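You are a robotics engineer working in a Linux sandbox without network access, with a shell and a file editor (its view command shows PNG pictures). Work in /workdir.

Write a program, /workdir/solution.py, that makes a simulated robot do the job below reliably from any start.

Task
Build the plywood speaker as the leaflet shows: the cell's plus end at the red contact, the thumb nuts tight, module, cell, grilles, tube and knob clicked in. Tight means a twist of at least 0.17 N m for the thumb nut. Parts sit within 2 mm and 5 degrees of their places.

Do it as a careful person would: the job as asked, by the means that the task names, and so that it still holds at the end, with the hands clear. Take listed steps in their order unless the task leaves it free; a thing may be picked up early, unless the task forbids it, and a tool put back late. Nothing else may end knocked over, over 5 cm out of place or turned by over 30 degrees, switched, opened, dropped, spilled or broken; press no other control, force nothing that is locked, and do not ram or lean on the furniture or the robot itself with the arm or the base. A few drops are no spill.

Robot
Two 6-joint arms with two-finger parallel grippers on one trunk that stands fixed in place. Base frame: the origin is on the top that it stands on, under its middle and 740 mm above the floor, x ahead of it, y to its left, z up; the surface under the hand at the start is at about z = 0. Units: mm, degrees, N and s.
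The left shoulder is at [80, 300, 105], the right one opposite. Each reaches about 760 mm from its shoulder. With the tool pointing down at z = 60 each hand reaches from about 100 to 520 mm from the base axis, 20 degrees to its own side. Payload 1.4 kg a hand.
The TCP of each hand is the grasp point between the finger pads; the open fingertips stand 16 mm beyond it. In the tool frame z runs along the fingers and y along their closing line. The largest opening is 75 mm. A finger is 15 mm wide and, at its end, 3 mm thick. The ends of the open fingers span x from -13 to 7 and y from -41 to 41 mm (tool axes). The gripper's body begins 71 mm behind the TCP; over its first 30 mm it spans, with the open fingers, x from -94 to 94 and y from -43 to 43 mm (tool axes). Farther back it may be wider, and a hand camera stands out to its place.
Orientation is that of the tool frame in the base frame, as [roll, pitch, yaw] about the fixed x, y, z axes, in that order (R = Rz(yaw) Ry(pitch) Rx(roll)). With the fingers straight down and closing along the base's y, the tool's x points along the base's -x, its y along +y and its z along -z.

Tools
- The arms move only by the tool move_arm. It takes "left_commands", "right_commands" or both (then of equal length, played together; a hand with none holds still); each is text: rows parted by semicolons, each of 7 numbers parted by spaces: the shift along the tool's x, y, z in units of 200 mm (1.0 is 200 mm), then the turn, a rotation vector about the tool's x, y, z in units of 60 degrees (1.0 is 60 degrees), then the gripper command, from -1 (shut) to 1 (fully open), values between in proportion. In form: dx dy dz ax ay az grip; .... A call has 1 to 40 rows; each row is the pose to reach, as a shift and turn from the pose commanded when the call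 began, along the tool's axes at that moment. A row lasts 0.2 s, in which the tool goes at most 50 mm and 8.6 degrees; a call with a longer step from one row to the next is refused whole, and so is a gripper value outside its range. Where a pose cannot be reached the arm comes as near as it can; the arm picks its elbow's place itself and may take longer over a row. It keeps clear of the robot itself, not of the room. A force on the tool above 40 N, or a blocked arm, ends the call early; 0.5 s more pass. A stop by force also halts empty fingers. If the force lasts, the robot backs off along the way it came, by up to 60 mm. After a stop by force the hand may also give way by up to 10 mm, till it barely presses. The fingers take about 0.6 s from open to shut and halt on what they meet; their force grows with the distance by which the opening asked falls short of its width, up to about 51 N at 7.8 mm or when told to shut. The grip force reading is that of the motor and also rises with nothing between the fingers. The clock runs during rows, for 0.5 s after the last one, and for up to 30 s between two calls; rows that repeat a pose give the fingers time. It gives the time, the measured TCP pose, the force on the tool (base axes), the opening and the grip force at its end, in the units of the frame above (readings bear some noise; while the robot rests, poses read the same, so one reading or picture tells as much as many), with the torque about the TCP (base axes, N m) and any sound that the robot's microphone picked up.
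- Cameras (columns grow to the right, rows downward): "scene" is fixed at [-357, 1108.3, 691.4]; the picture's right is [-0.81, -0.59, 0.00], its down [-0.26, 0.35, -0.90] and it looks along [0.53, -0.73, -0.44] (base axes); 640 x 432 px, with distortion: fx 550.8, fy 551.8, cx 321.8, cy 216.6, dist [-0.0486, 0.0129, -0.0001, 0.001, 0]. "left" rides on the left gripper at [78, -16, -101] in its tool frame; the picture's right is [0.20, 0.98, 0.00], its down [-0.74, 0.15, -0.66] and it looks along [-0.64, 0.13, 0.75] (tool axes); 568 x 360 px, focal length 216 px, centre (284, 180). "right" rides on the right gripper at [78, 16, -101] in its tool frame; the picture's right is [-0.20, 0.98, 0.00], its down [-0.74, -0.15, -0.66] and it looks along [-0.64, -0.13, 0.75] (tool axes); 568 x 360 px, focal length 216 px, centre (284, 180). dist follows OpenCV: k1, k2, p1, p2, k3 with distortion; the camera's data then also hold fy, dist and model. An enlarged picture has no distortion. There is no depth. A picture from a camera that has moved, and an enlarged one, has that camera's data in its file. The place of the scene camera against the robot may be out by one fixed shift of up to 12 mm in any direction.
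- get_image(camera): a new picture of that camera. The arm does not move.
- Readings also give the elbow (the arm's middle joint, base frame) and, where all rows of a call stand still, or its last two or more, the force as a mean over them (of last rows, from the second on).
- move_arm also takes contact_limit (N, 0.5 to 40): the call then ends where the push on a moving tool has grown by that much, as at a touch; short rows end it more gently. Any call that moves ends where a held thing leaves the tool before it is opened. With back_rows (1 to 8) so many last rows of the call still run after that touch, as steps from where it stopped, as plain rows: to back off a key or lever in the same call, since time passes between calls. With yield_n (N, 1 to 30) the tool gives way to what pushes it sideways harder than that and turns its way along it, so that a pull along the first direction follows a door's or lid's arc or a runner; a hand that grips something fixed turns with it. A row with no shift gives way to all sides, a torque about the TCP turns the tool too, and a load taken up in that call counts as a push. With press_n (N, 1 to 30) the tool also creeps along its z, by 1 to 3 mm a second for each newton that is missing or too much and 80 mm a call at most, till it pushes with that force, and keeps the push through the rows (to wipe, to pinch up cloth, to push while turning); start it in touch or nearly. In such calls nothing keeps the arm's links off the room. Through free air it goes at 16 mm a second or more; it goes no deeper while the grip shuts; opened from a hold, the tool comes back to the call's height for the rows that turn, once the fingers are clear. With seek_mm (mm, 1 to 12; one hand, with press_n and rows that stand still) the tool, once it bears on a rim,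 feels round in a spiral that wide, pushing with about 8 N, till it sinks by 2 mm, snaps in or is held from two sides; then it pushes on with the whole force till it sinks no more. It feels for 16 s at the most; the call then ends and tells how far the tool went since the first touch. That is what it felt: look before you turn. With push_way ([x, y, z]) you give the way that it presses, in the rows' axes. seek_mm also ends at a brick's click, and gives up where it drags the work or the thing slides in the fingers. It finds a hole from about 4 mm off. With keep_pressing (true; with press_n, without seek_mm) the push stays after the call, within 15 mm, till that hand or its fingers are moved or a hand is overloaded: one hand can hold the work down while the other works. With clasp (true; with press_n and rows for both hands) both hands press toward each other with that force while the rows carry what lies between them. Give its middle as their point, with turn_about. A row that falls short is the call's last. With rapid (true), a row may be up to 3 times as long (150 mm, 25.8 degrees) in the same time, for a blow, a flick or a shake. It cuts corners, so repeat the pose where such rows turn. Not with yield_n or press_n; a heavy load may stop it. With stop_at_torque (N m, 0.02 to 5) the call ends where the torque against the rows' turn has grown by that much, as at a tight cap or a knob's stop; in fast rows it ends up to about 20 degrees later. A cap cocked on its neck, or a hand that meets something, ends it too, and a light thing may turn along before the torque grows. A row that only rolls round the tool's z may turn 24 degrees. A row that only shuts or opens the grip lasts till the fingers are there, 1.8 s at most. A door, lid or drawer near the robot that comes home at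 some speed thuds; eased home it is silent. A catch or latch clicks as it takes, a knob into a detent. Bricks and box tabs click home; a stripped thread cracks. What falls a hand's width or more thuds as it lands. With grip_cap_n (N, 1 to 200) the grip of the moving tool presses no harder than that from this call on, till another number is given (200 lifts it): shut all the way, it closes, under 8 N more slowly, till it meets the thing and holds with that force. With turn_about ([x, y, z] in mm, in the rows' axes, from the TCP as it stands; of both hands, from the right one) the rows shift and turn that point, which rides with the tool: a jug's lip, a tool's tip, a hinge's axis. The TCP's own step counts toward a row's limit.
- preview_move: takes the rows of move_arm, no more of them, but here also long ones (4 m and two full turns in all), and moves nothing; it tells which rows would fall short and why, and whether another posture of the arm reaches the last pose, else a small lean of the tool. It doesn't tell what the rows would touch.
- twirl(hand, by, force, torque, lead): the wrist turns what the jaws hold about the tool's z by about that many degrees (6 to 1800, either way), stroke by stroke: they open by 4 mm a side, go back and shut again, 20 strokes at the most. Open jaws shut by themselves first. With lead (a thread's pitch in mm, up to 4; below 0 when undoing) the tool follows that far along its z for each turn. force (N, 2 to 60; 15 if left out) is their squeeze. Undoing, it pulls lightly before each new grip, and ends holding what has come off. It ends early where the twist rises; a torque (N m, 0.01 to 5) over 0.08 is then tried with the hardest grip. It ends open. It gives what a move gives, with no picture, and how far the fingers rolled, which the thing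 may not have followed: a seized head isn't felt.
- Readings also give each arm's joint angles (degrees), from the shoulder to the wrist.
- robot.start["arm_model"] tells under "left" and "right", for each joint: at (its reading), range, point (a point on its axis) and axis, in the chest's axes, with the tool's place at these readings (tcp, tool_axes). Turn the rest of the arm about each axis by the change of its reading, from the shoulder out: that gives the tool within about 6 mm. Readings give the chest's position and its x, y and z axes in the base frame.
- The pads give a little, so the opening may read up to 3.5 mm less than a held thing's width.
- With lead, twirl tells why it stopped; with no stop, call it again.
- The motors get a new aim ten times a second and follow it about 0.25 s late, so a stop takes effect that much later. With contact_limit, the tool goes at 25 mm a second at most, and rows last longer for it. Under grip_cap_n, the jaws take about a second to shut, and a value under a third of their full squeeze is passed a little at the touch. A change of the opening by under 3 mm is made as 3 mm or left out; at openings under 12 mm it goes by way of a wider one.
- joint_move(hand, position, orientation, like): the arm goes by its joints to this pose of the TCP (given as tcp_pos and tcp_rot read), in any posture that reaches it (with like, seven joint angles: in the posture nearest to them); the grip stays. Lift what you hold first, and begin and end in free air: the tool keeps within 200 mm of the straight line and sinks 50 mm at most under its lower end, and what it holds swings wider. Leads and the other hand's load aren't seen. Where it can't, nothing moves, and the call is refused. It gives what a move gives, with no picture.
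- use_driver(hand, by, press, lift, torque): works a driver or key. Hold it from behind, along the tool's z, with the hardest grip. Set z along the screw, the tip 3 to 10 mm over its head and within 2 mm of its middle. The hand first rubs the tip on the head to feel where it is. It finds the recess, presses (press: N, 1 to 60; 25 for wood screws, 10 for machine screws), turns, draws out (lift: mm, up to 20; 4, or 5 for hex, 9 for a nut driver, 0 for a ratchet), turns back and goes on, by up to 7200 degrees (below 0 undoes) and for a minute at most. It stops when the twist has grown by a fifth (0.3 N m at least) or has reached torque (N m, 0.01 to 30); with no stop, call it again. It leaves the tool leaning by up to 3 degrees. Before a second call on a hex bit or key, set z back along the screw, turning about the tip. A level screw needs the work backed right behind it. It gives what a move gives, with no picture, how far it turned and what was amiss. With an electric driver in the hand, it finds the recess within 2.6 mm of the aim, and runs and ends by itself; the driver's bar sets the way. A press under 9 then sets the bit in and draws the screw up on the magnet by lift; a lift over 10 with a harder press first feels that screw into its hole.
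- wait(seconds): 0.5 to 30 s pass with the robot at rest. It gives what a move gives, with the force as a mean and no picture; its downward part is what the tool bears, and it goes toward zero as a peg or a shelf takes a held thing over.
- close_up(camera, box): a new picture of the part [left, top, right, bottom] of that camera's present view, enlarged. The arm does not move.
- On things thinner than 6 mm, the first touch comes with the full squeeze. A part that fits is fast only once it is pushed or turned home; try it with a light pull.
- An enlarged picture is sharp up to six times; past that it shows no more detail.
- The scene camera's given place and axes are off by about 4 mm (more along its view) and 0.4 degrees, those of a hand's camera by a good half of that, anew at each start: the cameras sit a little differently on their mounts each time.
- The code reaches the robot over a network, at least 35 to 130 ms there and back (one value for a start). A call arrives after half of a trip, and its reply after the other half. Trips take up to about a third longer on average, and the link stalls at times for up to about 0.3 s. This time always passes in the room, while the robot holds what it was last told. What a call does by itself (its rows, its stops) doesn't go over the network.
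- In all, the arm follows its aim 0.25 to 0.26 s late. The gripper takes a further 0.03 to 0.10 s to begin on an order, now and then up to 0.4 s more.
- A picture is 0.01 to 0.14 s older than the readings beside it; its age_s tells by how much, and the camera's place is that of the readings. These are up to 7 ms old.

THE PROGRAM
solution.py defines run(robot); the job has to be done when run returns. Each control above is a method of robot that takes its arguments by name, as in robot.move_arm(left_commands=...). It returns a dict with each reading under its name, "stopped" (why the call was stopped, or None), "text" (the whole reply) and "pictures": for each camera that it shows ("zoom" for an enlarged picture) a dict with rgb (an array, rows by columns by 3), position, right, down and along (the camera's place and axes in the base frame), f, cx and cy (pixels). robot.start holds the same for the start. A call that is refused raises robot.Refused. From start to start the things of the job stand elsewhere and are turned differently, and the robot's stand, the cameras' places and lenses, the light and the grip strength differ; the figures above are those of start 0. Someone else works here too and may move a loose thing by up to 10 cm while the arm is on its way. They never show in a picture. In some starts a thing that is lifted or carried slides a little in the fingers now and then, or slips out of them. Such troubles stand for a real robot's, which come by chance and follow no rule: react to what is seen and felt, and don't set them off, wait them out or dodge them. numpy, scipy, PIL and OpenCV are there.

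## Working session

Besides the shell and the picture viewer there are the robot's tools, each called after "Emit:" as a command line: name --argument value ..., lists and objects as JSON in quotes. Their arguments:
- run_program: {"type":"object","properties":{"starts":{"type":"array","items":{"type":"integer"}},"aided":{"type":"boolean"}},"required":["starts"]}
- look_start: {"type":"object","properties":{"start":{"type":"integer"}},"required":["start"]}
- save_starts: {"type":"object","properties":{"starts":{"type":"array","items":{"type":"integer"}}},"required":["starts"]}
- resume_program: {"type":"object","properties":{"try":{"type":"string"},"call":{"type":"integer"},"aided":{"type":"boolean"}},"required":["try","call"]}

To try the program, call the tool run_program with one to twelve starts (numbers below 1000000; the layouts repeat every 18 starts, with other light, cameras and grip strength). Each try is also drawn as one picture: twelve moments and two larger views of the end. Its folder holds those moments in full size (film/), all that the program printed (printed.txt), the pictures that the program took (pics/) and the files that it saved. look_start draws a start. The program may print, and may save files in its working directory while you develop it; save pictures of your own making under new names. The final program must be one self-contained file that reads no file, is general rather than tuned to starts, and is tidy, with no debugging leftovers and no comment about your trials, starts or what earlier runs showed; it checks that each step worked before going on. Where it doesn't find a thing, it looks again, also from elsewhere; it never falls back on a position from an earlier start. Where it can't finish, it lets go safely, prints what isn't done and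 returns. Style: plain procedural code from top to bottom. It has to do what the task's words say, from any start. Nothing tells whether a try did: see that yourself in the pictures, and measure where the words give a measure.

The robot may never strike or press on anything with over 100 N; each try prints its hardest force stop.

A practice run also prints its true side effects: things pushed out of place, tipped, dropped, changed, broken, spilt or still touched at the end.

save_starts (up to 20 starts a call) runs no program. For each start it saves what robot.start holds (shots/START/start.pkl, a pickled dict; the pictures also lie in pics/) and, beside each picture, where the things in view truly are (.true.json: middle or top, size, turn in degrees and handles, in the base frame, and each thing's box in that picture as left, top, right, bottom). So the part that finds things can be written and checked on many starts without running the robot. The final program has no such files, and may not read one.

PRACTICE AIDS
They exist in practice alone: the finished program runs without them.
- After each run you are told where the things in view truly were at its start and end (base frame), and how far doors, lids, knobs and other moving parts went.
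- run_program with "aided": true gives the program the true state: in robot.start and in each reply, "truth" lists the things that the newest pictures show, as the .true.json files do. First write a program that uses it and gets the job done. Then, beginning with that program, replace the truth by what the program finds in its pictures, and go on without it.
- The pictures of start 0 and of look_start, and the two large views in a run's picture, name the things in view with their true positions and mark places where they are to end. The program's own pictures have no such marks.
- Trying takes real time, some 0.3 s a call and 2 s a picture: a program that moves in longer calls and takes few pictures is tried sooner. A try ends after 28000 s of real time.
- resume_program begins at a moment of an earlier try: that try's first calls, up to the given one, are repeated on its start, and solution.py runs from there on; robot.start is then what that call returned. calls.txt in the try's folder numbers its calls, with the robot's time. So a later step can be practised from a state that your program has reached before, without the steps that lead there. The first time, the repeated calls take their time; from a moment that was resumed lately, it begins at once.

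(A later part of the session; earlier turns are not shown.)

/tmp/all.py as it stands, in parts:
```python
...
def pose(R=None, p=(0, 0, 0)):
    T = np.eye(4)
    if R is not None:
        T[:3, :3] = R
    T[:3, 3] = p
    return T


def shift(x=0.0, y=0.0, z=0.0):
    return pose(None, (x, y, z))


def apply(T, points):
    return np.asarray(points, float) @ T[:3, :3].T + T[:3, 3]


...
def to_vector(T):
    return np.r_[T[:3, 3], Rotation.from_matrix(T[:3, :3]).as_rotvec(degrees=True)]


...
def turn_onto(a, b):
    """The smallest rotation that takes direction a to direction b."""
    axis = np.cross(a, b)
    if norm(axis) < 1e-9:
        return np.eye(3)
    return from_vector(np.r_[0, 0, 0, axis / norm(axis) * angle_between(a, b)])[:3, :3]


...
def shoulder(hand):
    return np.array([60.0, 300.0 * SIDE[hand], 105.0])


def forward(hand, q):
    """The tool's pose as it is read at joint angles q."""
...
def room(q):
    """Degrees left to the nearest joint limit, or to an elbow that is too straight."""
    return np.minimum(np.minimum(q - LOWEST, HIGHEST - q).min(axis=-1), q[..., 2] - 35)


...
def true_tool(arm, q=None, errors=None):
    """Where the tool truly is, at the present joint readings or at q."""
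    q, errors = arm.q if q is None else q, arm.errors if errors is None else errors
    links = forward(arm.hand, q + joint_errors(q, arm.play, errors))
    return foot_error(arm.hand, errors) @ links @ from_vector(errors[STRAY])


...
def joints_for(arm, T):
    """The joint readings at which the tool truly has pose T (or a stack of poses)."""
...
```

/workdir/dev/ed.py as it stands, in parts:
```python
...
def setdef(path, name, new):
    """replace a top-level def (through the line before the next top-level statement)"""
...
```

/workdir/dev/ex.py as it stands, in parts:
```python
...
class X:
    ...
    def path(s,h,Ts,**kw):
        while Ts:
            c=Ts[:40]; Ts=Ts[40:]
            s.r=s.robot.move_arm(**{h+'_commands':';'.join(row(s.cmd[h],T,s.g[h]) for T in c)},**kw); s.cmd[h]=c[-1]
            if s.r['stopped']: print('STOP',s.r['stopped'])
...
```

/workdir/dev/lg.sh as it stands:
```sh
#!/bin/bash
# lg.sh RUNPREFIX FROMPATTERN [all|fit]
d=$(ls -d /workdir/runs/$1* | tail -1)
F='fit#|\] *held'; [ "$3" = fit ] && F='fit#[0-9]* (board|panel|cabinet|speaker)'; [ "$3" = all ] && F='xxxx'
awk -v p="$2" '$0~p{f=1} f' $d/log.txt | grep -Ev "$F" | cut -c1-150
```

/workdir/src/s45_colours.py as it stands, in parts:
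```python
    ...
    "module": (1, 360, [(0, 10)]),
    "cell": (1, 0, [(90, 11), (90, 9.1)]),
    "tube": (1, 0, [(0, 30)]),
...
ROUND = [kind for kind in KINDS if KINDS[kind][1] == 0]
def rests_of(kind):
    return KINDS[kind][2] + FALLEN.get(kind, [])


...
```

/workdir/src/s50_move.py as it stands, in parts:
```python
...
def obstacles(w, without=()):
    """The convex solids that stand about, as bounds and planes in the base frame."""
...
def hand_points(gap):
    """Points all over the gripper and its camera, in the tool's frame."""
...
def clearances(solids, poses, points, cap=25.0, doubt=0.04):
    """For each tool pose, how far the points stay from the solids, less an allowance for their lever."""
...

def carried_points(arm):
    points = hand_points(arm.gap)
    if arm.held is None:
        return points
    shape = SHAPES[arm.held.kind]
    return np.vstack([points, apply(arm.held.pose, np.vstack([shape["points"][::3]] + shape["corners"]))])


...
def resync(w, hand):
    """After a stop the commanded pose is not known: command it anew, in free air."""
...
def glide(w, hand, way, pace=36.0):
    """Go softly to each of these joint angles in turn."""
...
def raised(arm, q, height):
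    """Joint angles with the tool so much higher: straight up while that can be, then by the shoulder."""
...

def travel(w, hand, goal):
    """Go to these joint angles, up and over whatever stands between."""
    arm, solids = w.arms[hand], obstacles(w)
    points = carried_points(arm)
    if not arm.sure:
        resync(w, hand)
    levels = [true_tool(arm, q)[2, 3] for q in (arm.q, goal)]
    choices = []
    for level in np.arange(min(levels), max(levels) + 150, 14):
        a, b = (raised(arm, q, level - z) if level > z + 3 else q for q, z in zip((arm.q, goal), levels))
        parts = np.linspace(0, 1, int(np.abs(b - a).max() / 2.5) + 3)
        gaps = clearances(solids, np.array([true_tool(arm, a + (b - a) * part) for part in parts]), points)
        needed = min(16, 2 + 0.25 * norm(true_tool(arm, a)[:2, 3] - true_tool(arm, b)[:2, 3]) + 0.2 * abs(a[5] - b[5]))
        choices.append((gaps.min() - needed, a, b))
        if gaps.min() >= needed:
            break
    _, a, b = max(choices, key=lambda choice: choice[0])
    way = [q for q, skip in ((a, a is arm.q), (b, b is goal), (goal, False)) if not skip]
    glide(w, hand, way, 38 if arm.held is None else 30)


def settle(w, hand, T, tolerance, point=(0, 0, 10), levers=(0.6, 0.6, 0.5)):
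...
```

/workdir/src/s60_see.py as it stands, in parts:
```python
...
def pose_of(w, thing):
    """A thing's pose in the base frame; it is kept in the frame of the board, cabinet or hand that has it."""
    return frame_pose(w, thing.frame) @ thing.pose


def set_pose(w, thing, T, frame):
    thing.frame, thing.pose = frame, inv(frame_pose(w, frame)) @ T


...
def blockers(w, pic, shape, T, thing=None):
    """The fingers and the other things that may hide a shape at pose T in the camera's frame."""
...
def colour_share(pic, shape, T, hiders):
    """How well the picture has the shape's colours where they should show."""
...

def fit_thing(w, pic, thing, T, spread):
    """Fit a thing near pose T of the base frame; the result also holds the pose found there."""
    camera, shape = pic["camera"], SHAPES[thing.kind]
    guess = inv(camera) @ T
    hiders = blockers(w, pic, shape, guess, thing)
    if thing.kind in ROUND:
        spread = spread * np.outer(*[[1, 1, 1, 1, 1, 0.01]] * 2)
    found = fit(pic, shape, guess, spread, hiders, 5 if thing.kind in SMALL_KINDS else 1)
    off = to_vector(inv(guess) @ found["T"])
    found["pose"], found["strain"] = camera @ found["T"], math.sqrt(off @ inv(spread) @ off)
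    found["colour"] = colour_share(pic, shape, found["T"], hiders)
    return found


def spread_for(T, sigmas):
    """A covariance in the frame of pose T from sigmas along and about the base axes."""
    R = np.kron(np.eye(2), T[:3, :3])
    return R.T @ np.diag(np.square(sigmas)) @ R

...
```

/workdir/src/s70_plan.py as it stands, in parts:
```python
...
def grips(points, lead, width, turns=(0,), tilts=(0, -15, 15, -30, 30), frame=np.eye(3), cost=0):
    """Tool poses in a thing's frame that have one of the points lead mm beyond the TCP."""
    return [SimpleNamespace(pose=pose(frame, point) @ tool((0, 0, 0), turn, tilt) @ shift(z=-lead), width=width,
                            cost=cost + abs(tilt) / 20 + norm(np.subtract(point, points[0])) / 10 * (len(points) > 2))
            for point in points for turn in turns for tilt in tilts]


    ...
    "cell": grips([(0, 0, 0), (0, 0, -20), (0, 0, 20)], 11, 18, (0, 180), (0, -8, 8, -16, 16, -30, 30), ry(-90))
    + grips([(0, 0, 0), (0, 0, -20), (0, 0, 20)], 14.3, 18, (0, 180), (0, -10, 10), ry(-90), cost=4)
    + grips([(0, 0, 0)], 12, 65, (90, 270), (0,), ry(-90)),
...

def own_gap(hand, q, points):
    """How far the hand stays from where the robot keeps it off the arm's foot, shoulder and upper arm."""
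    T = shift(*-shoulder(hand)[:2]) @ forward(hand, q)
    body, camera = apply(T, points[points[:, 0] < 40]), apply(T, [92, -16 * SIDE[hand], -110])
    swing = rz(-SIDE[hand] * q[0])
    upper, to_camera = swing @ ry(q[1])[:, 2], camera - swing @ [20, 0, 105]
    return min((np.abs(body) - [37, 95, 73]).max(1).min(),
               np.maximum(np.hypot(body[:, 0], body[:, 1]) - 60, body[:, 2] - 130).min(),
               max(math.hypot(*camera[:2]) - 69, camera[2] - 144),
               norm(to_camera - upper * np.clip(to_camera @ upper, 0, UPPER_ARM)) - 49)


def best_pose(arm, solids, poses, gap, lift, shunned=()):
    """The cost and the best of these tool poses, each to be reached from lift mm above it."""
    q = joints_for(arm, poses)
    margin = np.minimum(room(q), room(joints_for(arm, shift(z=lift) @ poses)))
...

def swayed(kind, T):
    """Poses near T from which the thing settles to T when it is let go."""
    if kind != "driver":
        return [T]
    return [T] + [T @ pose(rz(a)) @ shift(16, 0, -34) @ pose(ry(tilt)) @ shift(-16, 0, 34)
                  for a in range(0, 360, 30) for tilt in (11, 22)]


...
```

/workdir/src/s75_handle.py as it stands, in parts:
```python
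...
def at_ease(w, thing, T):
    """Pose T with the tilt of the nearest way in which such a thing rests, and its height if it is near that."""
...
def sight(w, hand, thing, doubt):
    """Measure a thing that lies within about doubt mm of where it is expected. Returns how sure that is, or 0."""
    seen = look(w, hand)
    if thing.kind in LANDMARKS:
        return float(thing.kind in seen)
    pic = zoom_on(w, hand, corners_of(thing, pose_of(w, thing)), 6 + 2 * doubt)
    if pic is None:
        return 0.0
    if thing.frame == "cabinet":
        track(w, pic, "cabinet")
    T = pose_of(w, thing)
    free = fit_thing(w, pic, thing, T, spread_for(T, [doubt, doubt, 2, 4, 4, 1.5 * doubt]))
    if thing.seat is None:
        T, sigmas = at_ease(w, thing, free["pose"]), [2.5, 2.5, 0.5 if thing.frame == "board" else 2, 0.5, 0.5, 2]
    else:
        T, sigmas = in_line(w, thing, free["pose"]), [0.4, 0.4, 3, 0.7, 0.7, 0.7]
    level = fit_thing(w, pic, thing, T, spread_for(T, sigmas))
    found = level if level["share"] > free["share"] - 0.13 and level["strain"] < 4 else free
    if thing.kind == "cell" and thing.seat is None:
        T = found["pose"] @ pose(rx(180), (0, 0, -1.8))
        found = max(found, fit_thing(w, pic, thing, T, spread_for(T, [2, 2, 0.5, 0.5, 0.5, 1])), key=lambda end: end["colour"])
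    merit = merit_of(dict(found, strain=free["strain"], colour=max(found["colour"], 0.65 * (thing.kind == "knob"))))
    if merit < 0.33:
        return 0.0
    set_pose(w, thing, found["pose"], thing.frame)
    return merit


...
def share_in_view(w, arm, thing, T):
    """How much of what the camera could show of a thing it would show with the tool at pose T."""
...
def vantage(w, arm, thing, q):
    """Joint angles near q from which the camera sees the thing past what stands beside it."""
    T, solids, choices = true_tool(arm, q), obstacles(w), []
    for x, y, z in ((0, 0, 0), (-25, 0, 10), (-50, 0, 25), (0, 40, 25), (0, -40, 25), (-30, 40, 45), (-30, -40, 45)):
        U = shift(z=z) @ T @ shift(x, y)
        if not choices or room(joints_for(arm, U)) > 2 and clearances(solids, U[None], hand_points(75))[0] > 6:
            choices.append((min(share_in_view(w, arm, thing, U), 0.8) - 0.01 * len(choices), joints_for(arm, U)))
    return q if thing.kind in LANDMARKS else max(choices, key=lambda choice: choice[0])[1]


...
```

```bash
cd /workdir; dev/lg.sh 040_start25 "===== nut" | awk -F'[][]' '$2>=345 && $2<=570' | grep -v TRACE | cut -c1-120| head -90 | tail -62
```

```text
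[375]  sink (1.5) (281.8 131.5 101.2) F (0.8 6.2 4.5) clicks 2
[376]  sink (1.5) (282.4 131.1 100.6) F (0.6 4.2 7.0) clicks 2
[377]  shake (0.7 3.0) (282.3 131.0 100.3) F (-0.3 0.8 2.4) clicks 2
[378]  sink (1.5) (282.6 130.9 100.2) F (-0.6 1.8 7.7) clicks 2
[379]  shake (1.2 3.0) (282.6 130.7 100.1) F (-0.4 -0.8 2.6) clicks 2
[380]  sink (1.5) (282.6 131.1 99.7) F (-0.8 -2.9 4.7) clicks 2
[383]  watch (1.15 0.40 8.65)(-0.1 0.3 0.1)
[383] lower_in False
[386] watch (1.17 0.43 8.88)(-0.1 -0.0 -0.9)
[395] settle False tol 0.45 (-0.2 -0.4 -3.5) (0.2 0.3 1.4)
[397] watch (0.27 -0.28 8.96)(-0.0 0.6 1.3)
[407] settle True tol 0.45 (-0.2 -0.5 0.1) (0.5 -0.4 3.7)
[409] watch (0.52 0.40 12.83)(0.1 0.4 3.4)
[410] settle True tol 0.45 (-0.0 0.0 0.1) (-0.0 0.1 4.2)
[412] watch (-0.12 0.26 12.57)(-0.0 0.2 4.1)
[413]  dip 5.0 (281.9 132.7 100.9) (-0.5 -2.6 1.1)
[414]  sink (1.5) (280.8 133.0 100.6) F (-1.7 -4.9 1.2) clicks 2
[415]  shake (0.7 3.0) (280.8 132.9 100.8) F (-0.4 -2.8 1.2) clicks 2
[416]  sink (1.5) (281.8 132.3 100.0) F (-1.3 1.4 8.0) clicks 2
[417]  shake (1.2 3.0) (281.4 132.3 100.4) F (-0.7 -2.6 1.4) clicks 2
[418]  sink (1.5) (281.9 132.4 100.1) F (-1.7 -4.3 2.5) clicks 2
[421]  watch (0.22 0.20 8.46)(-0.0 0.5 0.0)
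[421] lower_in False
[424] watch (0.12 0.04 8.56)(-0.2 0.1 -0.3)
[436] settle False tol 0.45 (0.3 -0.4 -1.8) (0.6 -0.1 -0.5)
[438] watch (0.16 0.42 9.76)(0.1 0.9 -0.6)
[450] settle False tol 0.45 (-0.3 0.7 -3.9) (0.3 -0.3 0.3)
[452] watch (-0.43 0.15 8.58)(-0.1 0.5 0.0)
[464] settle False tol 0.45 (-0.5 -0.1 -2.9) (0.6 0.1 0.4)
[466] watch (-0.09 0.11 9.20)(-0.1 0.8 0.3)
[471] settle False tol 0.45 (0.3 -0.3 -2.9) (0.5 0.3 -1.3)
[473] watch (0.10 0.43 9.22)(-0.3 0.9 -1.3)
[485] settle False tol 0.45 (0.1 -0.4 -2.9) (0.4 0.3 0.6)
[487] watch (0.01 0.24 9.13)(-0.1 0.7 0.5)
[488]  dip 5.0 (282.1 133.5 100.1) (-1.4 -5.0 -0.3)
[489]  sink (1.5) (280.7 134.1 100.0) F (-1.7 -5.5 0.7) clicks 2
[490]  shake (0.7 3.0) (280.9 133.9 100.2) F (1.8 3.8 3.5) clicks 2
[491]  sink (1.5) (281.5 133.8 99.9) F (-2.3 -3.8 2.4) clicks 2
[494]  watch (0.28 0.28 7.79)(-0.2 0.5 -0.2)
[494] lower_in False
[497] watch (0.05 0.48 7.91)(-0.5 -0.4 -0.4)
[502] settle False tol 0.45 (-0.2 0.1 -4.3) (-0.7 0.9 1.2)
[504] watch (0.31 -0.14 8.41)(-0.3 -0.3 1.2)
[513] settle False tol 0.45 (-0.4 -0.2 -2.1) (0.3 -0.1 0.5)
[515] watch (0.36 -0.17 10.34)(-0.1 0.6 0.5)
[527] settle False tol 0.45 (-0.4 -0.0 -2.9) (0.5 -0.0 1.5)
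[529] watch (0.08 -0.27 9.84)(0.1 0.8 1.6)
[535] settle False tol 0.45 (-0.2 0.0 -3.2) (0.3 0.0 2.1)
[537] watch (0.30 -0.06 9.17)(0.1 0.5 2.1)
[542] settle False tol 0.45 (-0.1 -0.1 -3.4) (-0.1 -0.0 3.3)
[544] watch (0.17 0.01 9.08)(0.2 0.3 3.3)
[545]  dip 5.0 (282.9 135.8 101.2) (-2.1 -7.1 0.5)
[546]  sink (1.5) (282.0 136.2 101.0) F (-1.0 -4.2 0.3) clicks 2
[547]  shake (0.7 3.0) (282.1 136.2 101.4) F (0.8 1.5 2.6) clicks 2
[548]  sink (1.5) (283.0 135.6 100.5) F (-0.1 3.2 8.7) clicks 2
[549]  shake (1.2 3.0) (282.7 136.0 101.1) F (1.2 0.9 1.9) clicks 2
[550]  sink (1.5) (282.9 135.4 100.5) F (-1.7 -4.0 1.2) clicks 2
[553]  watch (-0.27 0.31 8.41)(0.2 0.6 0.1)
[553] lower_in False
[556] watch (-0.44 0.04 8.89)(0.1 -0.0 -0.6)
[568] settle False tol 0.45 (-0.1 -0.4 -1.7) (0.6 -0.9 -1.6)
[570] watch (0.59 -0.18 10.11)(0.6 0.9 -1.6)
```

```bash
cd /workdir; dev/lg.sh 040_start25 "===== nut" all | awk -F'[][]' '$2>=350 && $2<=386' | grep -v "TRACE\|board\|sink\|shake" | cut -c1-130| tail -32; cat dev/dm.py
```

```text
[354] fit#224 speaker z1.0 e0.91 c1.00 n52 s1.3 d (0.6 0.0 0.3) (0.4 -0.2 -0.1)
[355] fit#226 nut z3.6 e0.77 c1.00 n100 s0.7 d (-0.4 -0.2 1.1) (0.7 -0.6 0.0)
[355] fit#227 nut z3.6 e0.72 c0.96 n93 s2.0 d (0.2 0.0 0.9) (0.3 -0.2 0.0)
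[356] settle True tol 0.8 (0.1 0.6 0.6) (-0.2 0.3 0.1)
[357] open_to 0 gap 20.7 force 54
[359]  fit#228 nut z3.6 e0.73 c0.91 n70 s2.0 d (-0.2 0.2 0.9) (0.3 -0.5 0.0)
[359] held (1.8 0.3 5.0) z (0.275 -0.000 -0.962) gap 20.7
[360] travel right (282.5 131.1 110.4) q (74 44 49 81 104 -108) miss (-0.0 0.3 0.5 0.0 -0.3 -0.2)
[361]  fit#229 speaker z1.0 e0.80 c1.00 n242 s1.0 d (0.6 0.1 -0.2) (-0.1 -0.3 0.2)
[362]  fit#231 speaker z3.5 e0.90 c1.00 n86 s2.4 d (0.1 0.3 1.2) (-0.3 0.6 0.0)
[362]   fit#232 nut z3.5 e0.71 c0.91 n68 s2.0 d (0.1 -0.3 1.0) (0.2 0.2 -0.0)
[362]   fit#233 nut z3.5 e0.80 c0.91 n79 s1.1 d (0.5 -0.5 2.4) (0.3 0.5 -0.0)
[362]  held (2.7 0.5 3.7) z (0.274 0.004 -0.962) gap 20.7
[362] watch (1.62 -0.49 18.02)(-0.5 -0.4 -0.0)
[371] settle False tol 0.45 (0.2 0.2 0.2) (-1.3 0.7 1.3)
[372]  fit#234 speaker z1.0 e0.78 c1.00 n217 s1.6 d (0.4 -0.1 -0.8) (-0.0 -0.4 0.1)
[373]  fit#236 speaker z3.5 e0.90 c1.00 n79 s2.2 d (0.1 0.2 1.1) (-0.3 0.5 -0.0)
[373]   fit#237 nut z3.5 e0.79 c0.91 n79 s0.1 d (-0.0 -0.0 -0.0) (-0.0 -0.0 0.0)
[373]  held (2.6 0.5 3.7) z (0.273 0.004 -0.962) gap 20.7
[373] watch (-0.13 -0.25 12.96)(-0.6 -1.0 1.3)
[374]  dip 5.0 (282.4 132.4 104.8) (-0.6 -1.0 3.0)
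[382]   fit#238 speaker z1.0 e0.77 c1.00 n199 s0.8 d (0.1 -0.2 -0.5) (0.1 -0.2 0.1)
[383]   fit#240 speaker z3.5 e0.89 c1.00 n70 s1.9 d (0.0 0.2 1.1) (-0.2 0.4 0.0)
[383]    fit#241 nut z3.5 e0.81 c0.91 n81 s0.8 d (0.0 -0.0 -0.1) (0.1 0.6 -0.0)
[383]   held (2.7 0.5 3.7) z (0.284 0.006 -0.959) gap 20.7
[383]  watch (1.15 0.40 8.65)(-0.1 0.3 0.1)
[383] lower_in False
[385]  fit#242 speaker z1.0 e0.77 c1.00 n203 s1.8 d (-1.1 0.6 0.3) (0.1 -0.2 -0.2)
[386]  fit#244 speaker z3.5 e0.89 c1.00 n72 s2.2 d (-0.2 0.4 1.4) (-0.3 0.3 -0.1)
[386]   fit#245 nut z3.5 e0.81 c0.91 n82 s0.6 d (0.0 -0.1 -0.1) (0.2 0.4 -0.0)
[386]  held (2.7 0.5 3.7) z (0.281 0.007 -0.960) gap 20.7
[386] watch (1.17 0.43 8.88)(-0.1 -0.0 -0.9)
import sys,glob,cv2; from mont import mont
# dm.py RUN COLS SCALE n n n
d=sorted(glob.glob('/workdir/runs/'+sys.argv[1]+'*'))[-1]; sc=float(sys.argv[3])
mont([cv2.resize(cv2.imread(glob.glob(d+'/dbg/%03d_*.jpg'%int(n))[0]),None,fx=sc,fy=sc,interpolation=cv2.INTER_AREA) for n in sys.argv[4:]],int(sys.argv[2]),'/workdir/v/a.png')
```

```bash
cd /workdir/dev; python3 dm.py 040_start25 2 0.9 241 195
```

```text
(no output)
```

View /workdir/v/a.png

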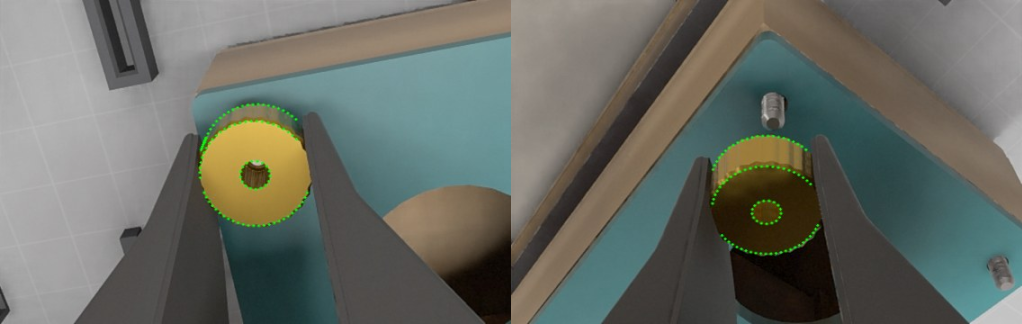

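```bash
cd /workdir; dev/lg.sh 040_start33 "===== driver" | grep -v "TRACE\|travel\|settle" | cut -c1-100| head -34; echo; dev/lg.sh 040_start32 "===== cell" | grep -v "TRACE\|travel\|shake" | cut -c1-100| head -26
```

```text
[498] ===== driver t=611 wall 1344
[498] PLAN driver (401 222 45) left cost 3.9 lean 0 stop None t=611
[510] open_to 0 gap 50.0 force 56
[515] watch (2.55 0.71 39.22)(-0.5 -0.3 -0.0)
[522] watch (-0.30 -0.17 30.07)(-0.8 -0.6 0.3)
[523]  dip 5.0 (190.1 -56.2 123.0) (-0.7 1.3 0.3)
[524]  sink (1.5) (188.0 -55.8 117.8) F (0.0 0.8 1.2) clicks 2
[525]  sink (1.5) (189.9 -56.0 112.9) F (0.4 0.6 0.7) clicks 2
[526]  sink (1.5) (188.9 -56.6 96.6) F (0.0 -0.8 1.0) clicks 2
[527]  sink (1.5) (190.1 -56.2 93.9) F (-0.4 -0.5 4.6) clicks 2
[530]  watch (-1.05 -0.75 -0.17)(-0.3 -0.1 0.0)
[530] lower_in True
[531] push (6.0) (189.1 -55.9 93.3) F (0.6 -1.8 4.2) clicks 2
[532] push (12.0) (188.6 -55.5 92.6) F (-0.6 0.6 9.3) clicks 2
[533] push (2.0) (189.0 -55.7 93.5) F (0.0 1.5 1.4) clicks 2
[535] open_to 69 gap 68.8 force 0
[538] FINAL driver (-0.98 -0.80 -0.30)(-0.6 -0.1 -0.0)
[538] SAVED 10 call 538 t 666.1
[538] ===== driver t=666 wall 1423
[538] PLAN driver (443 298 45) left cost 2.3 lean 0 stop None t=666
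[553] open_to 0 gap 50.7 force 56
[558] watch (1.21 -0.82 42.27)(0.1 -0.5 0.0)
[564] watch (0.65 -0.32 29.75)(0.2 -0.5 0.2)
[572] watch (0.05 0.10 28.78)(0.1 -0.2 2.6)
[573]  dip 5.0 (191.2 109.9 114.9) (-1.0 2.0 -0.5)
[574]  sink (1.5) (192.3 109.0 109.1) F (1.6 -2.5 0.6) clicks 2
[575]  sink (1.5) (191.2 110.3 93.6) F (2.5 -0.6 0.8) clicks 2
[576]  sink (1.5) (191.1 110.3 92.7) F (1.7 -1.3 7.2) clicks 2
[577]  shake (0.7 3.0) (191.3 110.3 92.9) F (0.8 -1.7 2.0) clicks 2
[578]  sink (1.5) (191.0 110.1 92.7) F (1.5 -2.0 6.4) clicks 2
[579]  shake (1.2 3.0) (191.5 110.5 92.9) F (-1.2 0.2 2.1) clicks 2
[580]  sink (1.5) (191.0 110.1 92.7) F (1.1 0.8 4.4) clicks 2
[583]  watch (-0.38 0.06 1.98)(-0.1 0.1 -0.0)
[583] lower_in False

[73] ===== cell t=102 wall 409
[73] PLAN cell (218 316 21) left cost 12.2 lean 5 stop None t=102
[77] settle True tol 1.5 (-0.2 -0.1 -0.0) (0.0 0.1 -0.2)
[85] settle False tol 0.8 (-3.5 -1.4 4.5) (-0.5 1.1 -0.1)
[85] PRINT trouble: the fingers do not get to the cell
[87] PLAN cell (220 319 15) left cost 24.2 lean 6 stop None t=124
[92] settle True tol 1.5 (-0.5 -0.3 -1.3) (0.2 0.8 0.0)
[100] settle False tol 0.8 (-1.8 -1.6 1.6) (-0.6 1.4 0.3)
[101] open_to 0 gap 16.6 force 56
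[106] watch (2.72 -1.92 31.17)(-0.1 -2.1 -0.4)
[114] settle True tol 0.5 (-0.4 0.0 -0.4) (-0.0 -0.1 0.0)
[116] watch (0.14 0.07 17.84)(0.3 -0.4 0.2)
[117]  dip 5.0 (271.7 -14.6 57.7) (-1.6 0.6 0.2)
[118]  sink (1.5) (271.6 -15.0 54.7) F (1.5 -3.2 3.0) clicks 0
[119]  sink (1.5) (271.8 -14.7 54.1) F (1.9 -2.7 6.5) clicks 0
[121]  sink (1.5) (271.8 -14.5 53.8) F (0.7 -3.0 9.7) clicks 0
[123]  sink (1.5) (271.8 -14.6 53.2) F (0.4 -3.2 13.1) clicks 0
[126]  watch (0.30 0.83 9.32)(0.6 -0.4 0.1)
[126] lower_in False
[129] watch (-0.05 -0.14 19.37)(0.1 -0.0 0.2)
[131] settle True tol 0.5 (0.2 0.1 0.4) (0.2 0.1 0.3)
[133] watch (0.49 0.18 18.91)(0.2 -0.1 0.2)
[134]  dip 5.0 (271.7 -14.6 59.4) (-0.3 0.1 -0.2)
[135]  sink (1.5) (272.2 -14.9 54.6) F (1.7 -3.5 2.0) clicks 0
[136]  sink (1.5) (272.1 -14.7 53.8) F (1.9 -3.1 7.7) clicks 0
[138]  sink (1.5) (271.7 -14.5 53.2) F (-0.8 -3.3 12.7) clicks 0
```

```bash
cd /workdir; dev/lg.sh 040_start19 "===== cell" | grep -v "shake" | cut -c1-230| head -24; echo;  dev/lg.sh 040_start21 "===== grille" | grep -v "shake\|sink\|push\|watch" | cut -c1-170| tail -32 | head -18
```

```text
[94] ===== cell t=115 wall 436
[94] PLAN cell (140 275 21) left cost 30.6 lean 26 stop (255 291 21) t=115
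[95]     ! move_arm None ["left hand out of reach, approached as far as the arm can: row 10 (row 10: the arm would meet the robot's body; short by 3.0
[95] PRINT trouble: the arm cannot get there
[98] PLAN cell (140 275 21) left cost 30.6 lean 26 stop (255 291 21) t=130
[99] travel left (143.5 272.4 62.8) q (31 -6 133 79 87 -42) miss (0.4 0.5 -0.3 0.2 -0.2 -0.0)
[104] settle True tol 1.5 (-0.2 0.3 -1.2) (0.3 0.3 0.0)
[112] settle False tol 0.8 (-2.4 2.2 4.8) (0.6 0.9 0.7)
[112] TRACE goal (28 -4 140 69 87 -43) (-0.2 0.3 -0.6 1.8 0.3 0.5) (-0.1 -0.4 -0.3 1.6 0.3 0.4) (-0.1 0.7 -0.8 1.9 0.2 0.4) (-0.2 -0.4 -0.4 1.6 0.2 0.
[112] PRINT trouble: the fingers do not get to the cell
[114] PLAN cell (138 281 17) left cost 44.8 lean 22 stop (255 291 21) t=158
[115] travel left (152.2 260.5 56.7) q (28 -9 134 75 83 -43) miss (0.1 0.1 0.3 -1.0 -0.1 -0.0)
[119] settle True tol 1.5 (-0.3 0.4 0.4) (0.2 0.3 -0.0)
[123] settle True tol 0.8 (0.0 -0.1 -0.1) (-0.0 0.2 -0.2)
[124] open_to 0 gap 16.6 force 54
[127]     ! move_arm stopped in row 4 (left hand): the held thing left the tool; the commanded pose is now the measured one [] 
[127] PRINT trouble: stopped in row 4 (left hand): the held thing left the tool; the commanded pose is now the measured one
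[131]  travel left (242.7 370.0 160.4) q (-18 -7 103 83 92 -6) miss (0.1 -0.1 -0.1 -0.6 -0.2 -0.3)
[132]      ! move_arm None ['right hand out of reach, approached as far as the arm can: row 23 (row 23: the arm would meet the other arm; short by 9.0
[132] PRINT trouble: the arm cannot get there
[136]  travel right (192.1 -14.0 138.4) q (64 6 94 65 91 4) miss (0.0 0.4 -0.1 -0.0 0.2 0.2)
[146] FOUND cell (105.4 242.6 9.8) tilt 91 merit 0.81
[146] PRINT trouble: the cell is not where it was
[147]  travel right (118.4 178.1 127.6) q (80 30 67 53 80 -18) miss (-0.0 -0.4 0.5 -0.0 -0.2 -0.0)

[580] ===== grille t=775 wall 1494
[580] PRINT trouble: the grille is not where it was
[583]  travel right (470.9 -379.2 142.8) q (-10 29 62 68 87 -9) miss (-0.1 -0.2 -0.2 0.0 0.1 -0.1)
[593]  travel right (507.6 -379.7 122.7) q (-10 23 79 45 85 -8) miss (-0.1 0.7 -0.3 0.4 0.3 0.0)
[603]  travel right (400.7 -367.5 138.6) q (-10 12 87 62 92 10) miss (-0.0 -0.3 0.8 -0.4 -0.1 -0.1)
[611] FOUND grille (502.3 -369.5 7.6) tilt 19 merit 0.55
[611] PLAN grille (502 -370 8) right cost 12.5 lean 1 stop None t=798
[612] travel right (514.5 -373.6 52.2) q (-8 57 37 79 90 3) miss (-0.1 0.0 -0.9 -2.5 0.0 -0.1)
[616] settle True tol 1.5 (-0.1 -0.2 -1.9) (0.3 0.5 -0.2)
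[628] settle False tol 0.8 (-1.4 1.9 2.0) (0.1 0.5 0.1)
[628] TRACE goal (-6 55 48 73 95 3) (0.1 0.2 -0.8 1.1 -0.3 0.2) (0.2 0.0 -0.5 0.9 -0.2 0.2) (0.2 0.1 -0.6 0.9 -0.2 0.1) (0.2 0.1 -0.6 0.9 -0.0 0.2) (0
[628] PRINT trouble: the fingers do not get to the grille
[630] PLAN grille (502 -373 8) right cost 15.7 lean 2 stop None t=825
[631] travel right (510.0 -375.6 38.6) q (-7 58 38 79 92 -7) miss (-0.2 1.2 0.5 -3.0 0.1 0.0)
[637] settle True tol 1.5 (0.3 0.2 -1.5) (0.5 0.2 -0.3)
[641] settle True tol 0.8 (-0.1 0.0 0.4) (0.6 -0.1 -0.1)
[642] open_to 0 gap 57.1 force 54
[644] PRINT trouble: there is no place to set the grille down
```

```bash
cd /workdir; grep -l "left the tool" runs/*/log.txt runs/*/printed.txt runs/*/calls.txt 2>/dev/null; for d in runs/036* runs/038* runs/039* runs/040*; do echo -n "$(basename $d):$(grep -c PLAN $d/log.txt) "; done; echo; grep -h "^\[.*\] *fit#.*" runs/040*/log.txt | wc -l; ls runs/040_start19; grep -n "127\|126\|125" runs/040_start19/calls.txt | cut -c1-250 | head -5
```

```text
runs/040_start19/log.txt
runs/040_start19/printed.txt
036_start1:2 036_start3:11 036_start4:8 036_start7:3 038_start4:1 039_start19:0 039_start21:0 039_start24:0 039_start25:0 039_start26:0 039_start30:0 039_start32:0 039_start33:0 040_start19:7 040_start21:19 040_start24:20 040_start25:9 040_start26:18 040_start30:11 040_start32:19 040_start33:17 
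4372
calls.txt
dbg
film
film.png
log.txt
pics
printed.txt
solution.py
state_00.pkl
state_end.pkl
state_survey.pkl
views.pkl
95:95 125.3 s move_arm
96:96 126.4 s move_arm
125:125 178.6 s move_arm
126:126 178.8 s close_up
127:127 180.2 s move_arm
```

```bash
cd /workdir; python3 - <<'EOF'
import re,glob,numpy as np
# in-hand changes between successive 'held' lines of one hold
for d in sorted(glob.glob('runs/04*')+glob.glob('runs/036*')):
    prev=None; kind=None
    for l in open(d+'/log.txt'):
        if 'PLAN' in l: kind=l.split()[2]
        if 'open_to' in l: prev=None
        m=re.match(r'\[(\d+)\] *held \((.*?)\) z \((.*?)\) gap (\S+)',l)
        if m:
            p=np.array(m[2].split(),float); z=np.array(m[3].split(),float)
            if prev is not None and (np.linalg.norm(p-prev[0])>3.2 or np.degrees(np.linalg.norm(z-prev[1]))>4): print(d[5:],m[1],kind,np.round(p-prev[0],1),'%.1f deg'%np.degrees(np.linalg.norm(z-prev[1])))
            prev=(p,z)
EOF
```

```text
036_start3 389 nut [ 1.3  0.4 -1.8] 5.0 deg
040_start24 418 nut [ 1.4  0.2 -1.5] 5.2 deg
040_start25 650 nut [-1.2 -1.1 -2. ] 10.3 deg
040_start26 65 cabinet [-0.1 -0.1  5.2] 0.7 deg
040_start32 106 cell [ 1.3 -1.  -5.8] 1.6 deg
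```

```bash
cd /workdir/dev; grep -E "^\[(11[6-9]|12[0-7])\].*(cell|held)" ../runs/040_start19/log.txt | cut -c1-120; n=$(grep -E "^\[126\].*fit#" ../runs/040_start19/log.txt | tail -1 | sed 's/.*fit#\([0-9]*\).*/\1/'); m=$(grep -E "^\[11[6-9]\].*fit#.*cell" ../runs/040_start19/log.txt | tail -1 | sed 's/.*fit#\([0-9]*\).*/\1/'); python3 dm.py 040_start19 2 0.8 $m $n
```

```text
[117] fit#54 cell z2.5 e0.71 c1.00 n167 s0.5 d (-1.2 -0.6 -0.5) (-1.1 -0.4 0.6)
[117] fit#55 cell z2.5 e0.63 c1.00 n152 s4.1 d (0.2 0.7 -1.9) (0.7 0.3 -0.4)
[117] fit#56 cell z2.5 e0.71 c0.38 n166 s0.2 d (-0.0 0.0 -0.0) (-0.1 -0.0 0.1)
[121] fit#58 cell z2.8 e0.66 c1.00 n146 s0.5 d (0.0 0.2 0.5) (0.6 0.2 -0.8)
[121] fit#59 cell z2.8 e0.55 c1.00 n127 s3.5 d (0.2 0.4 -1.6) (-0.5 -0.2 -0.1)
[121] fit#60 cell z2.8 e0.61 c0.38 n137 s2.3 d (-0.1 -0.2 -1.1) (-0.1 -0.0 0.1)
[126]  fit#61 cell z2.5 e0.75 c1.00 n141 s2.3 d (-0.6 0.4 -0.8) (0.8 0.3 -0.2)
[126] held (20.3 -0.1 18.7) z (0.987 -0.002 0.161) gap 16.6
[127]     ! move_arm stopped in row 4 (left hand): the held thing left the tool; the commanded pose is now the measured 
[127] PRINT trouble: stopped in row 4 (left hand): the held thing left the tool; the commanded pose is now the measured 
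```

View /workdir/v/a.png

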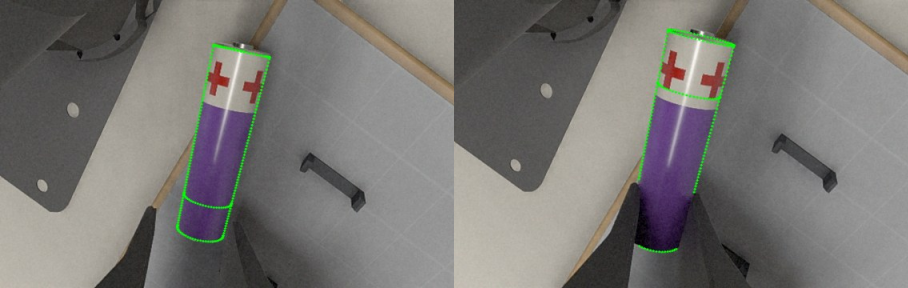

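```bash
cd /workdir
cat > /tmp/e2.py <<'EOF'
import sys; sys.path.insert(0,'dev'); from ed import *
sub('src/s45_colours.py','[(90, 11), (90, 9.1)]','[(90, 10)]')
setdef('src/s60_see.py','fit_thing','''def fit_thing(w, pic, thing, T, spread):
    """Fit a thing near pose T of the base frame; the result also holds the pose found there.

    A small part looks a little larger or smaller with the light, so its size says little of its distance."""
    camera, shape, small = pic["camera"], SHAPES[thing.kind], thing.kind in SMALL_KINDS
    guess = inv(camera) @ T
    hiders = blockers(w, pic, shape, guess, thing)
    ray = np.r_[inv(guess)[:3, 3], 0, 0, 0] * 0.013 * small
    if thing.kind in ROUND:
        spread = spread * np.outer(*[[1, 1, 1, 1, 1, 0.01]] * 2)
    spread = spread + np.outer(ray, ray)
    found = fit(pic, shape, guess, spread, hiders, 5 if small else 1)
    off = to_vector(inv(guess) @ found["T"])
    found["pose"] = camera @ pose(found["T"][:3, :3], found["T"][:3, 3] * (1 + 0.013 * ray @ inv(spread) @ off))
    found["strain"] = math.sqrt(off @ inv(spread) @ off)
    found["colour"] = colour_share(pic, shape, found["T"], hiders)
    return found
''')
# own body and other arm
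sub('src/s70_plan.py','''def own_gap(hand, q, points):
    """How far the hand stays from where the robot keeps it off the arm's foot, shoulder and upper arm."""
    T = shift(*-shoulder(hand)[:2]) @ forward(hand, q)
    body, camera = apply(T, points[points[:, 0] < 40]), apply(T, [92, -16 * SIDE[hand], -110])
    swing = rz(-SIDE[hand] * q[0])
    upper, to_camera = swing @ ry(q[1])[:, 2], camera - swing @ [20, 0, 105]
    return min((np.abs(body) - [37, 95, 73]).max(1).min(),
               np.maximum(np.hypot(body[:, 0], body[:, 1]) - 60, body[:, 2] - 130).min(),
               max(math.hypot(*camera[:2]) - 69, camera[2] - 144),
               norm(to_camera - upper * np.clip(to_camera @ upper, 0, UPPER_ARM)) - 49)


''','')
sub('src/s50_move.py','''def carried_points(arm):''','''def own_gap(hand, q, points):
    """How far the hand stays from the arm's own foot, shoulder and upper arm, and from the other arm when parked."""
    T = shift(*-shoulder(hand)[:2]) @ forward(hand, q)
    body, camera = apply(T, points[points[:, 0] < 40]), apply(T, [92, -16 * SIDE[hand], -110])
    swing = rz(-SIDE[hand] * q[0])
    upper, to_camera = swing @ ry(q[1])[:, 2], camera - swing @ [20, 0, 105]
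    across = np.vstack([body, camera]) * [1, -SIDE[hand], 1]
    return min((np.abs(body) - [37, 95, 73]).max(1).min(),
               np.maximum(np.hypot(body[:, 0], body[:, 1]) - 60, body[:, 2] - 130).min(),
               max(math.hypot(*camera[:2]) - 69, camera[2] - 144),
               norm(to_camera - upper * np.clip(to_camera @ upper, 0, UPPER_ARM)) - 49,
               np.maximum(555 - across[:, 1], across[:, 0] - 320).min())


def carried_points(arm):''')
setdef('src/s50_move.py','travel','''def travel(w, hand, goal):
    """Go to these joint angles, up and over whatever stands between."""
    arm, solids = w.arms[hand], obstacles(w)
    points = carried_points(arm)
    if not arm.sure:
        resync(w, hand)
    levels = [true_tool(arm, q)[2, 3] for q in (arm.q, goal)]
    choices = []
    for level in np.arange(min(levels), max(levels) + 150, 14):
        a, b = (raised(arm, q, level - z) if level > z + 3 else q for q, z in zip((arm.q, goal), levels))
        way = np.linspace(a, b, int(np.abs(b - a).max() / 2.5) + 3)
        gaps = clearances(solids, np.array([true_tool(arm, q) for q in way]), points)
        own = [own_gap(hand, q, points) for q in way]
        needed = min(16, 2 + 0.25 * norm(true_tool(arm, a)[:2, 3] - true_tool(arm, b)[:2, 3]) + 0.2 * abs(a[5] - b[5]))
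        choices.append((min(gaps.min() - needed, 0) + 0.2 * min(min(own) - min(own[0], own[-1], 8), 0), a, b))
        if choices[-1][0] == 0:
            break
    _, a, b = max(choices, key=lambda choice: choice[0])
    way = [q for q, skip in ((a, a is arm.q), (b, b is goal), (goal, False)) if not skip]
    glide(w, hand, way, 38 if arm.held is None else 30)
''')
sub('src/s75_handle.py','''        if not choices or room(joints_for(arm, U)) > 2 and clearances(solids, U[None], hand_points(75))[0] > 6:
            choices.append((min(share_in_view(w, arm, thing, U), 0.8) - 0.01 * len(choices), joints_for(arm, U)))''',
'''        joints = joints_for(arm, U)
        free = min(clearances(solids, U[None], hand_points(75))[0], own_gap(arm.hand, joints, hand_points(75)))
        if not choices or room(joints) > 2 and free > 6:
            choices.append((min(share_in_view(w, arm, thing, U), 0.8) - 0.01 * len(choices), joints))''')
sub('src/s70_plan.py','''grips([(0, 0, 0), (0, 0, -20), (0, 0, 20)], 14.3, 18, (0, 180), (0, -10, 10), ry(-90), cost=4)''','''grips([(0, 0, 0), (0, 0, -20), (0, 0, 20)], 13.2, 18, (0, 180), (0, -10, 10), ry(-90), cost=8)''')
setdef('src/s70_plan.py','swayed','''def swayed(kind, T):
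    """Poses near T from which the thing settles to T when it is let go."""
    corners, tilts = np.vstack(SHAPES[kind]["corners"]), (11, 22) if kind in ("driver", "grille") else ()
    poses = [pose(rz(a) @ ry(tilt) @ rz(-a) @ T[:3, :3], T[:3, 3]) for a in range(0, 360, 30) for tilt in tilts]
    return [T] + [shift(z=apply(T, corners)[:, 2].min() - apply(U, corners)[:, 2].min()) @ U for U in poses]
''')
sub('src/s75_handle.py','''        T = pose_of(w, thing)
        set_pose(w, thing, pose(turn_onto(T[:3, 2], stops[0][:3, 2] * [1, 1, 1]) @ T[:3, :3], [*T[:2, 3], stops[0][2, 3]]), "board")
''','''        set_pose(w, thing, at_ease(w, thing, pose_of(w, thing), rests_of(thing.kind)[:1] if len(stops) == 25 else None), "board")
''')
EOF
grep -n "def at_ease" -A3 src/s75_handle.py | head -3; sed -n 1,200p dev/t_plan.py | head -40
```

```text
13:def at_ease(w, thing, T):
14-    """Pose T with the tilt of the nearest way in which such a thing rests, and its height if it is near that."""
15-    slope, ground = angle_between(T[:3, 2], [0, 0, 1]), ground_height(w, T[None, :2, 3])[0]
from lib import *
from truth import truth
import sys
def world(k):
    st=pickle.load(open(f'/workdir/shots/{k}/start.pkl','rb')); w=new_world(SimpleNamespace(start=st)); TR=truth(k); w.surveyed=True
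    for t in TR:
        kind=t['kind']; c=np.array(t['centre'],float)
        if kind=='board': add_landmark(w,kind,pose(None,[c[0],c[1],11]))
        elif kind in LANDMARKS: add_landmark(w,kind,pose(rz(t['yaw']),[c[0],c[1],26 if kind=='panel' else 71]))
    B=w.marks['board'].pose
    for kind,hs in dict(module=[(-110,205)],tube=[(10,-205)],partition=[(0,200),(0,260)],nut=[(-115,-200),(-60,-255),(-60,-200)]).items():
        for h in hs:
            c=apply(B,[*h,0])
            if sum(t['kind']==kind for t in TR)<KINDS[kind][0] and all(norm(c[:2]-t['centre'][:2])>25 for t in TR): TR.append(dict(kind=kind,centre=[c[0],c[1],dict(module=39,tube=26,partition=34,nut=19)[kind]],yaw=-90,tilt=0))
    for t in TR:
        kind=t['kind']; c=np.array(t['centre'],float)
        if kind in LANDMARKS: continue
        R=rz(t['yaw'])@ry(90 if kind=='cell' else t['tilt']); th=new_thing(kind)
        set_pose(w,th,pose(R,c-R@bounds(SHAPES[kind])[0]+[0,0,.3]),'board'); w.things.append(th)
    return w
SEATS=[('cell',pose(ry(90),(0,22,-35)),0),('module',shift(0,-24,-20.4),24),('partition',shift(44,0,0.3),50),('partition',shift(-44,0,.3),50),('panel',shift(0,0,5),22)]
SEATS+=[('nut',shift(123*a,40*b,20),14) for a,b in CORNERS]+[('driver',shift(84*a,0,11),32) for a in(1,-1)]+[('grille',shift(84*a,0,15),10) for a in(1,-1)]+[('tube',shift(0,22,12),27),('knob',shift(0,-24,23),15)]
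if __name__=='__main__':
  for k in map(int,sys.argv[1:]):
    w=world(k); t0=time.time(); cab=w.marks['cabinet']; B=w.marks['board'].pose; sol=obstacles(w,[cab]); s=f'{k} '
    G=[B@pose(rz(-90),(-100,y,60)) for y in range(-50,51,5)]; G=[T for T in G if free_gap(sol,'cabinet',T)>9]
    G=min(G,key=lambda T:abs(T[1,3]-10)); s+='(%d,%d) '%tuple(G[:2,3])
    def pl(th,goals,lift):
        try: p=plan_move(w,th,goals,lift); return '%s%s%.0f%s '%(th.kind[:2],p.hand[0].upper(),p.cost,'*'*(p.stops is not None))
        except Trouble: return th.kind[:2]+'XXX%d,%d '%(len(ways_to_grip(w,th,[pose_of(w,th)],12)),len(ways_to_grip(w,th,goals,lift)))
    s+=pl(cab,[G],15); cab.pose=G
    for kind,S,lift in SEATS:
        th=[t for t in w.things if t.kind==kind and not t.done]
        if not th: continue
        th=th[0]; s+=pl(th,[G@S],lift or 48); th.done=True; set_pose(w,th,G@S,'cabinet')
        if kind=='panel': w.things.remove(th); cab.kind='speaker'
    print(s,'%.0fs'%(time.time()-t0),flush=True)
```

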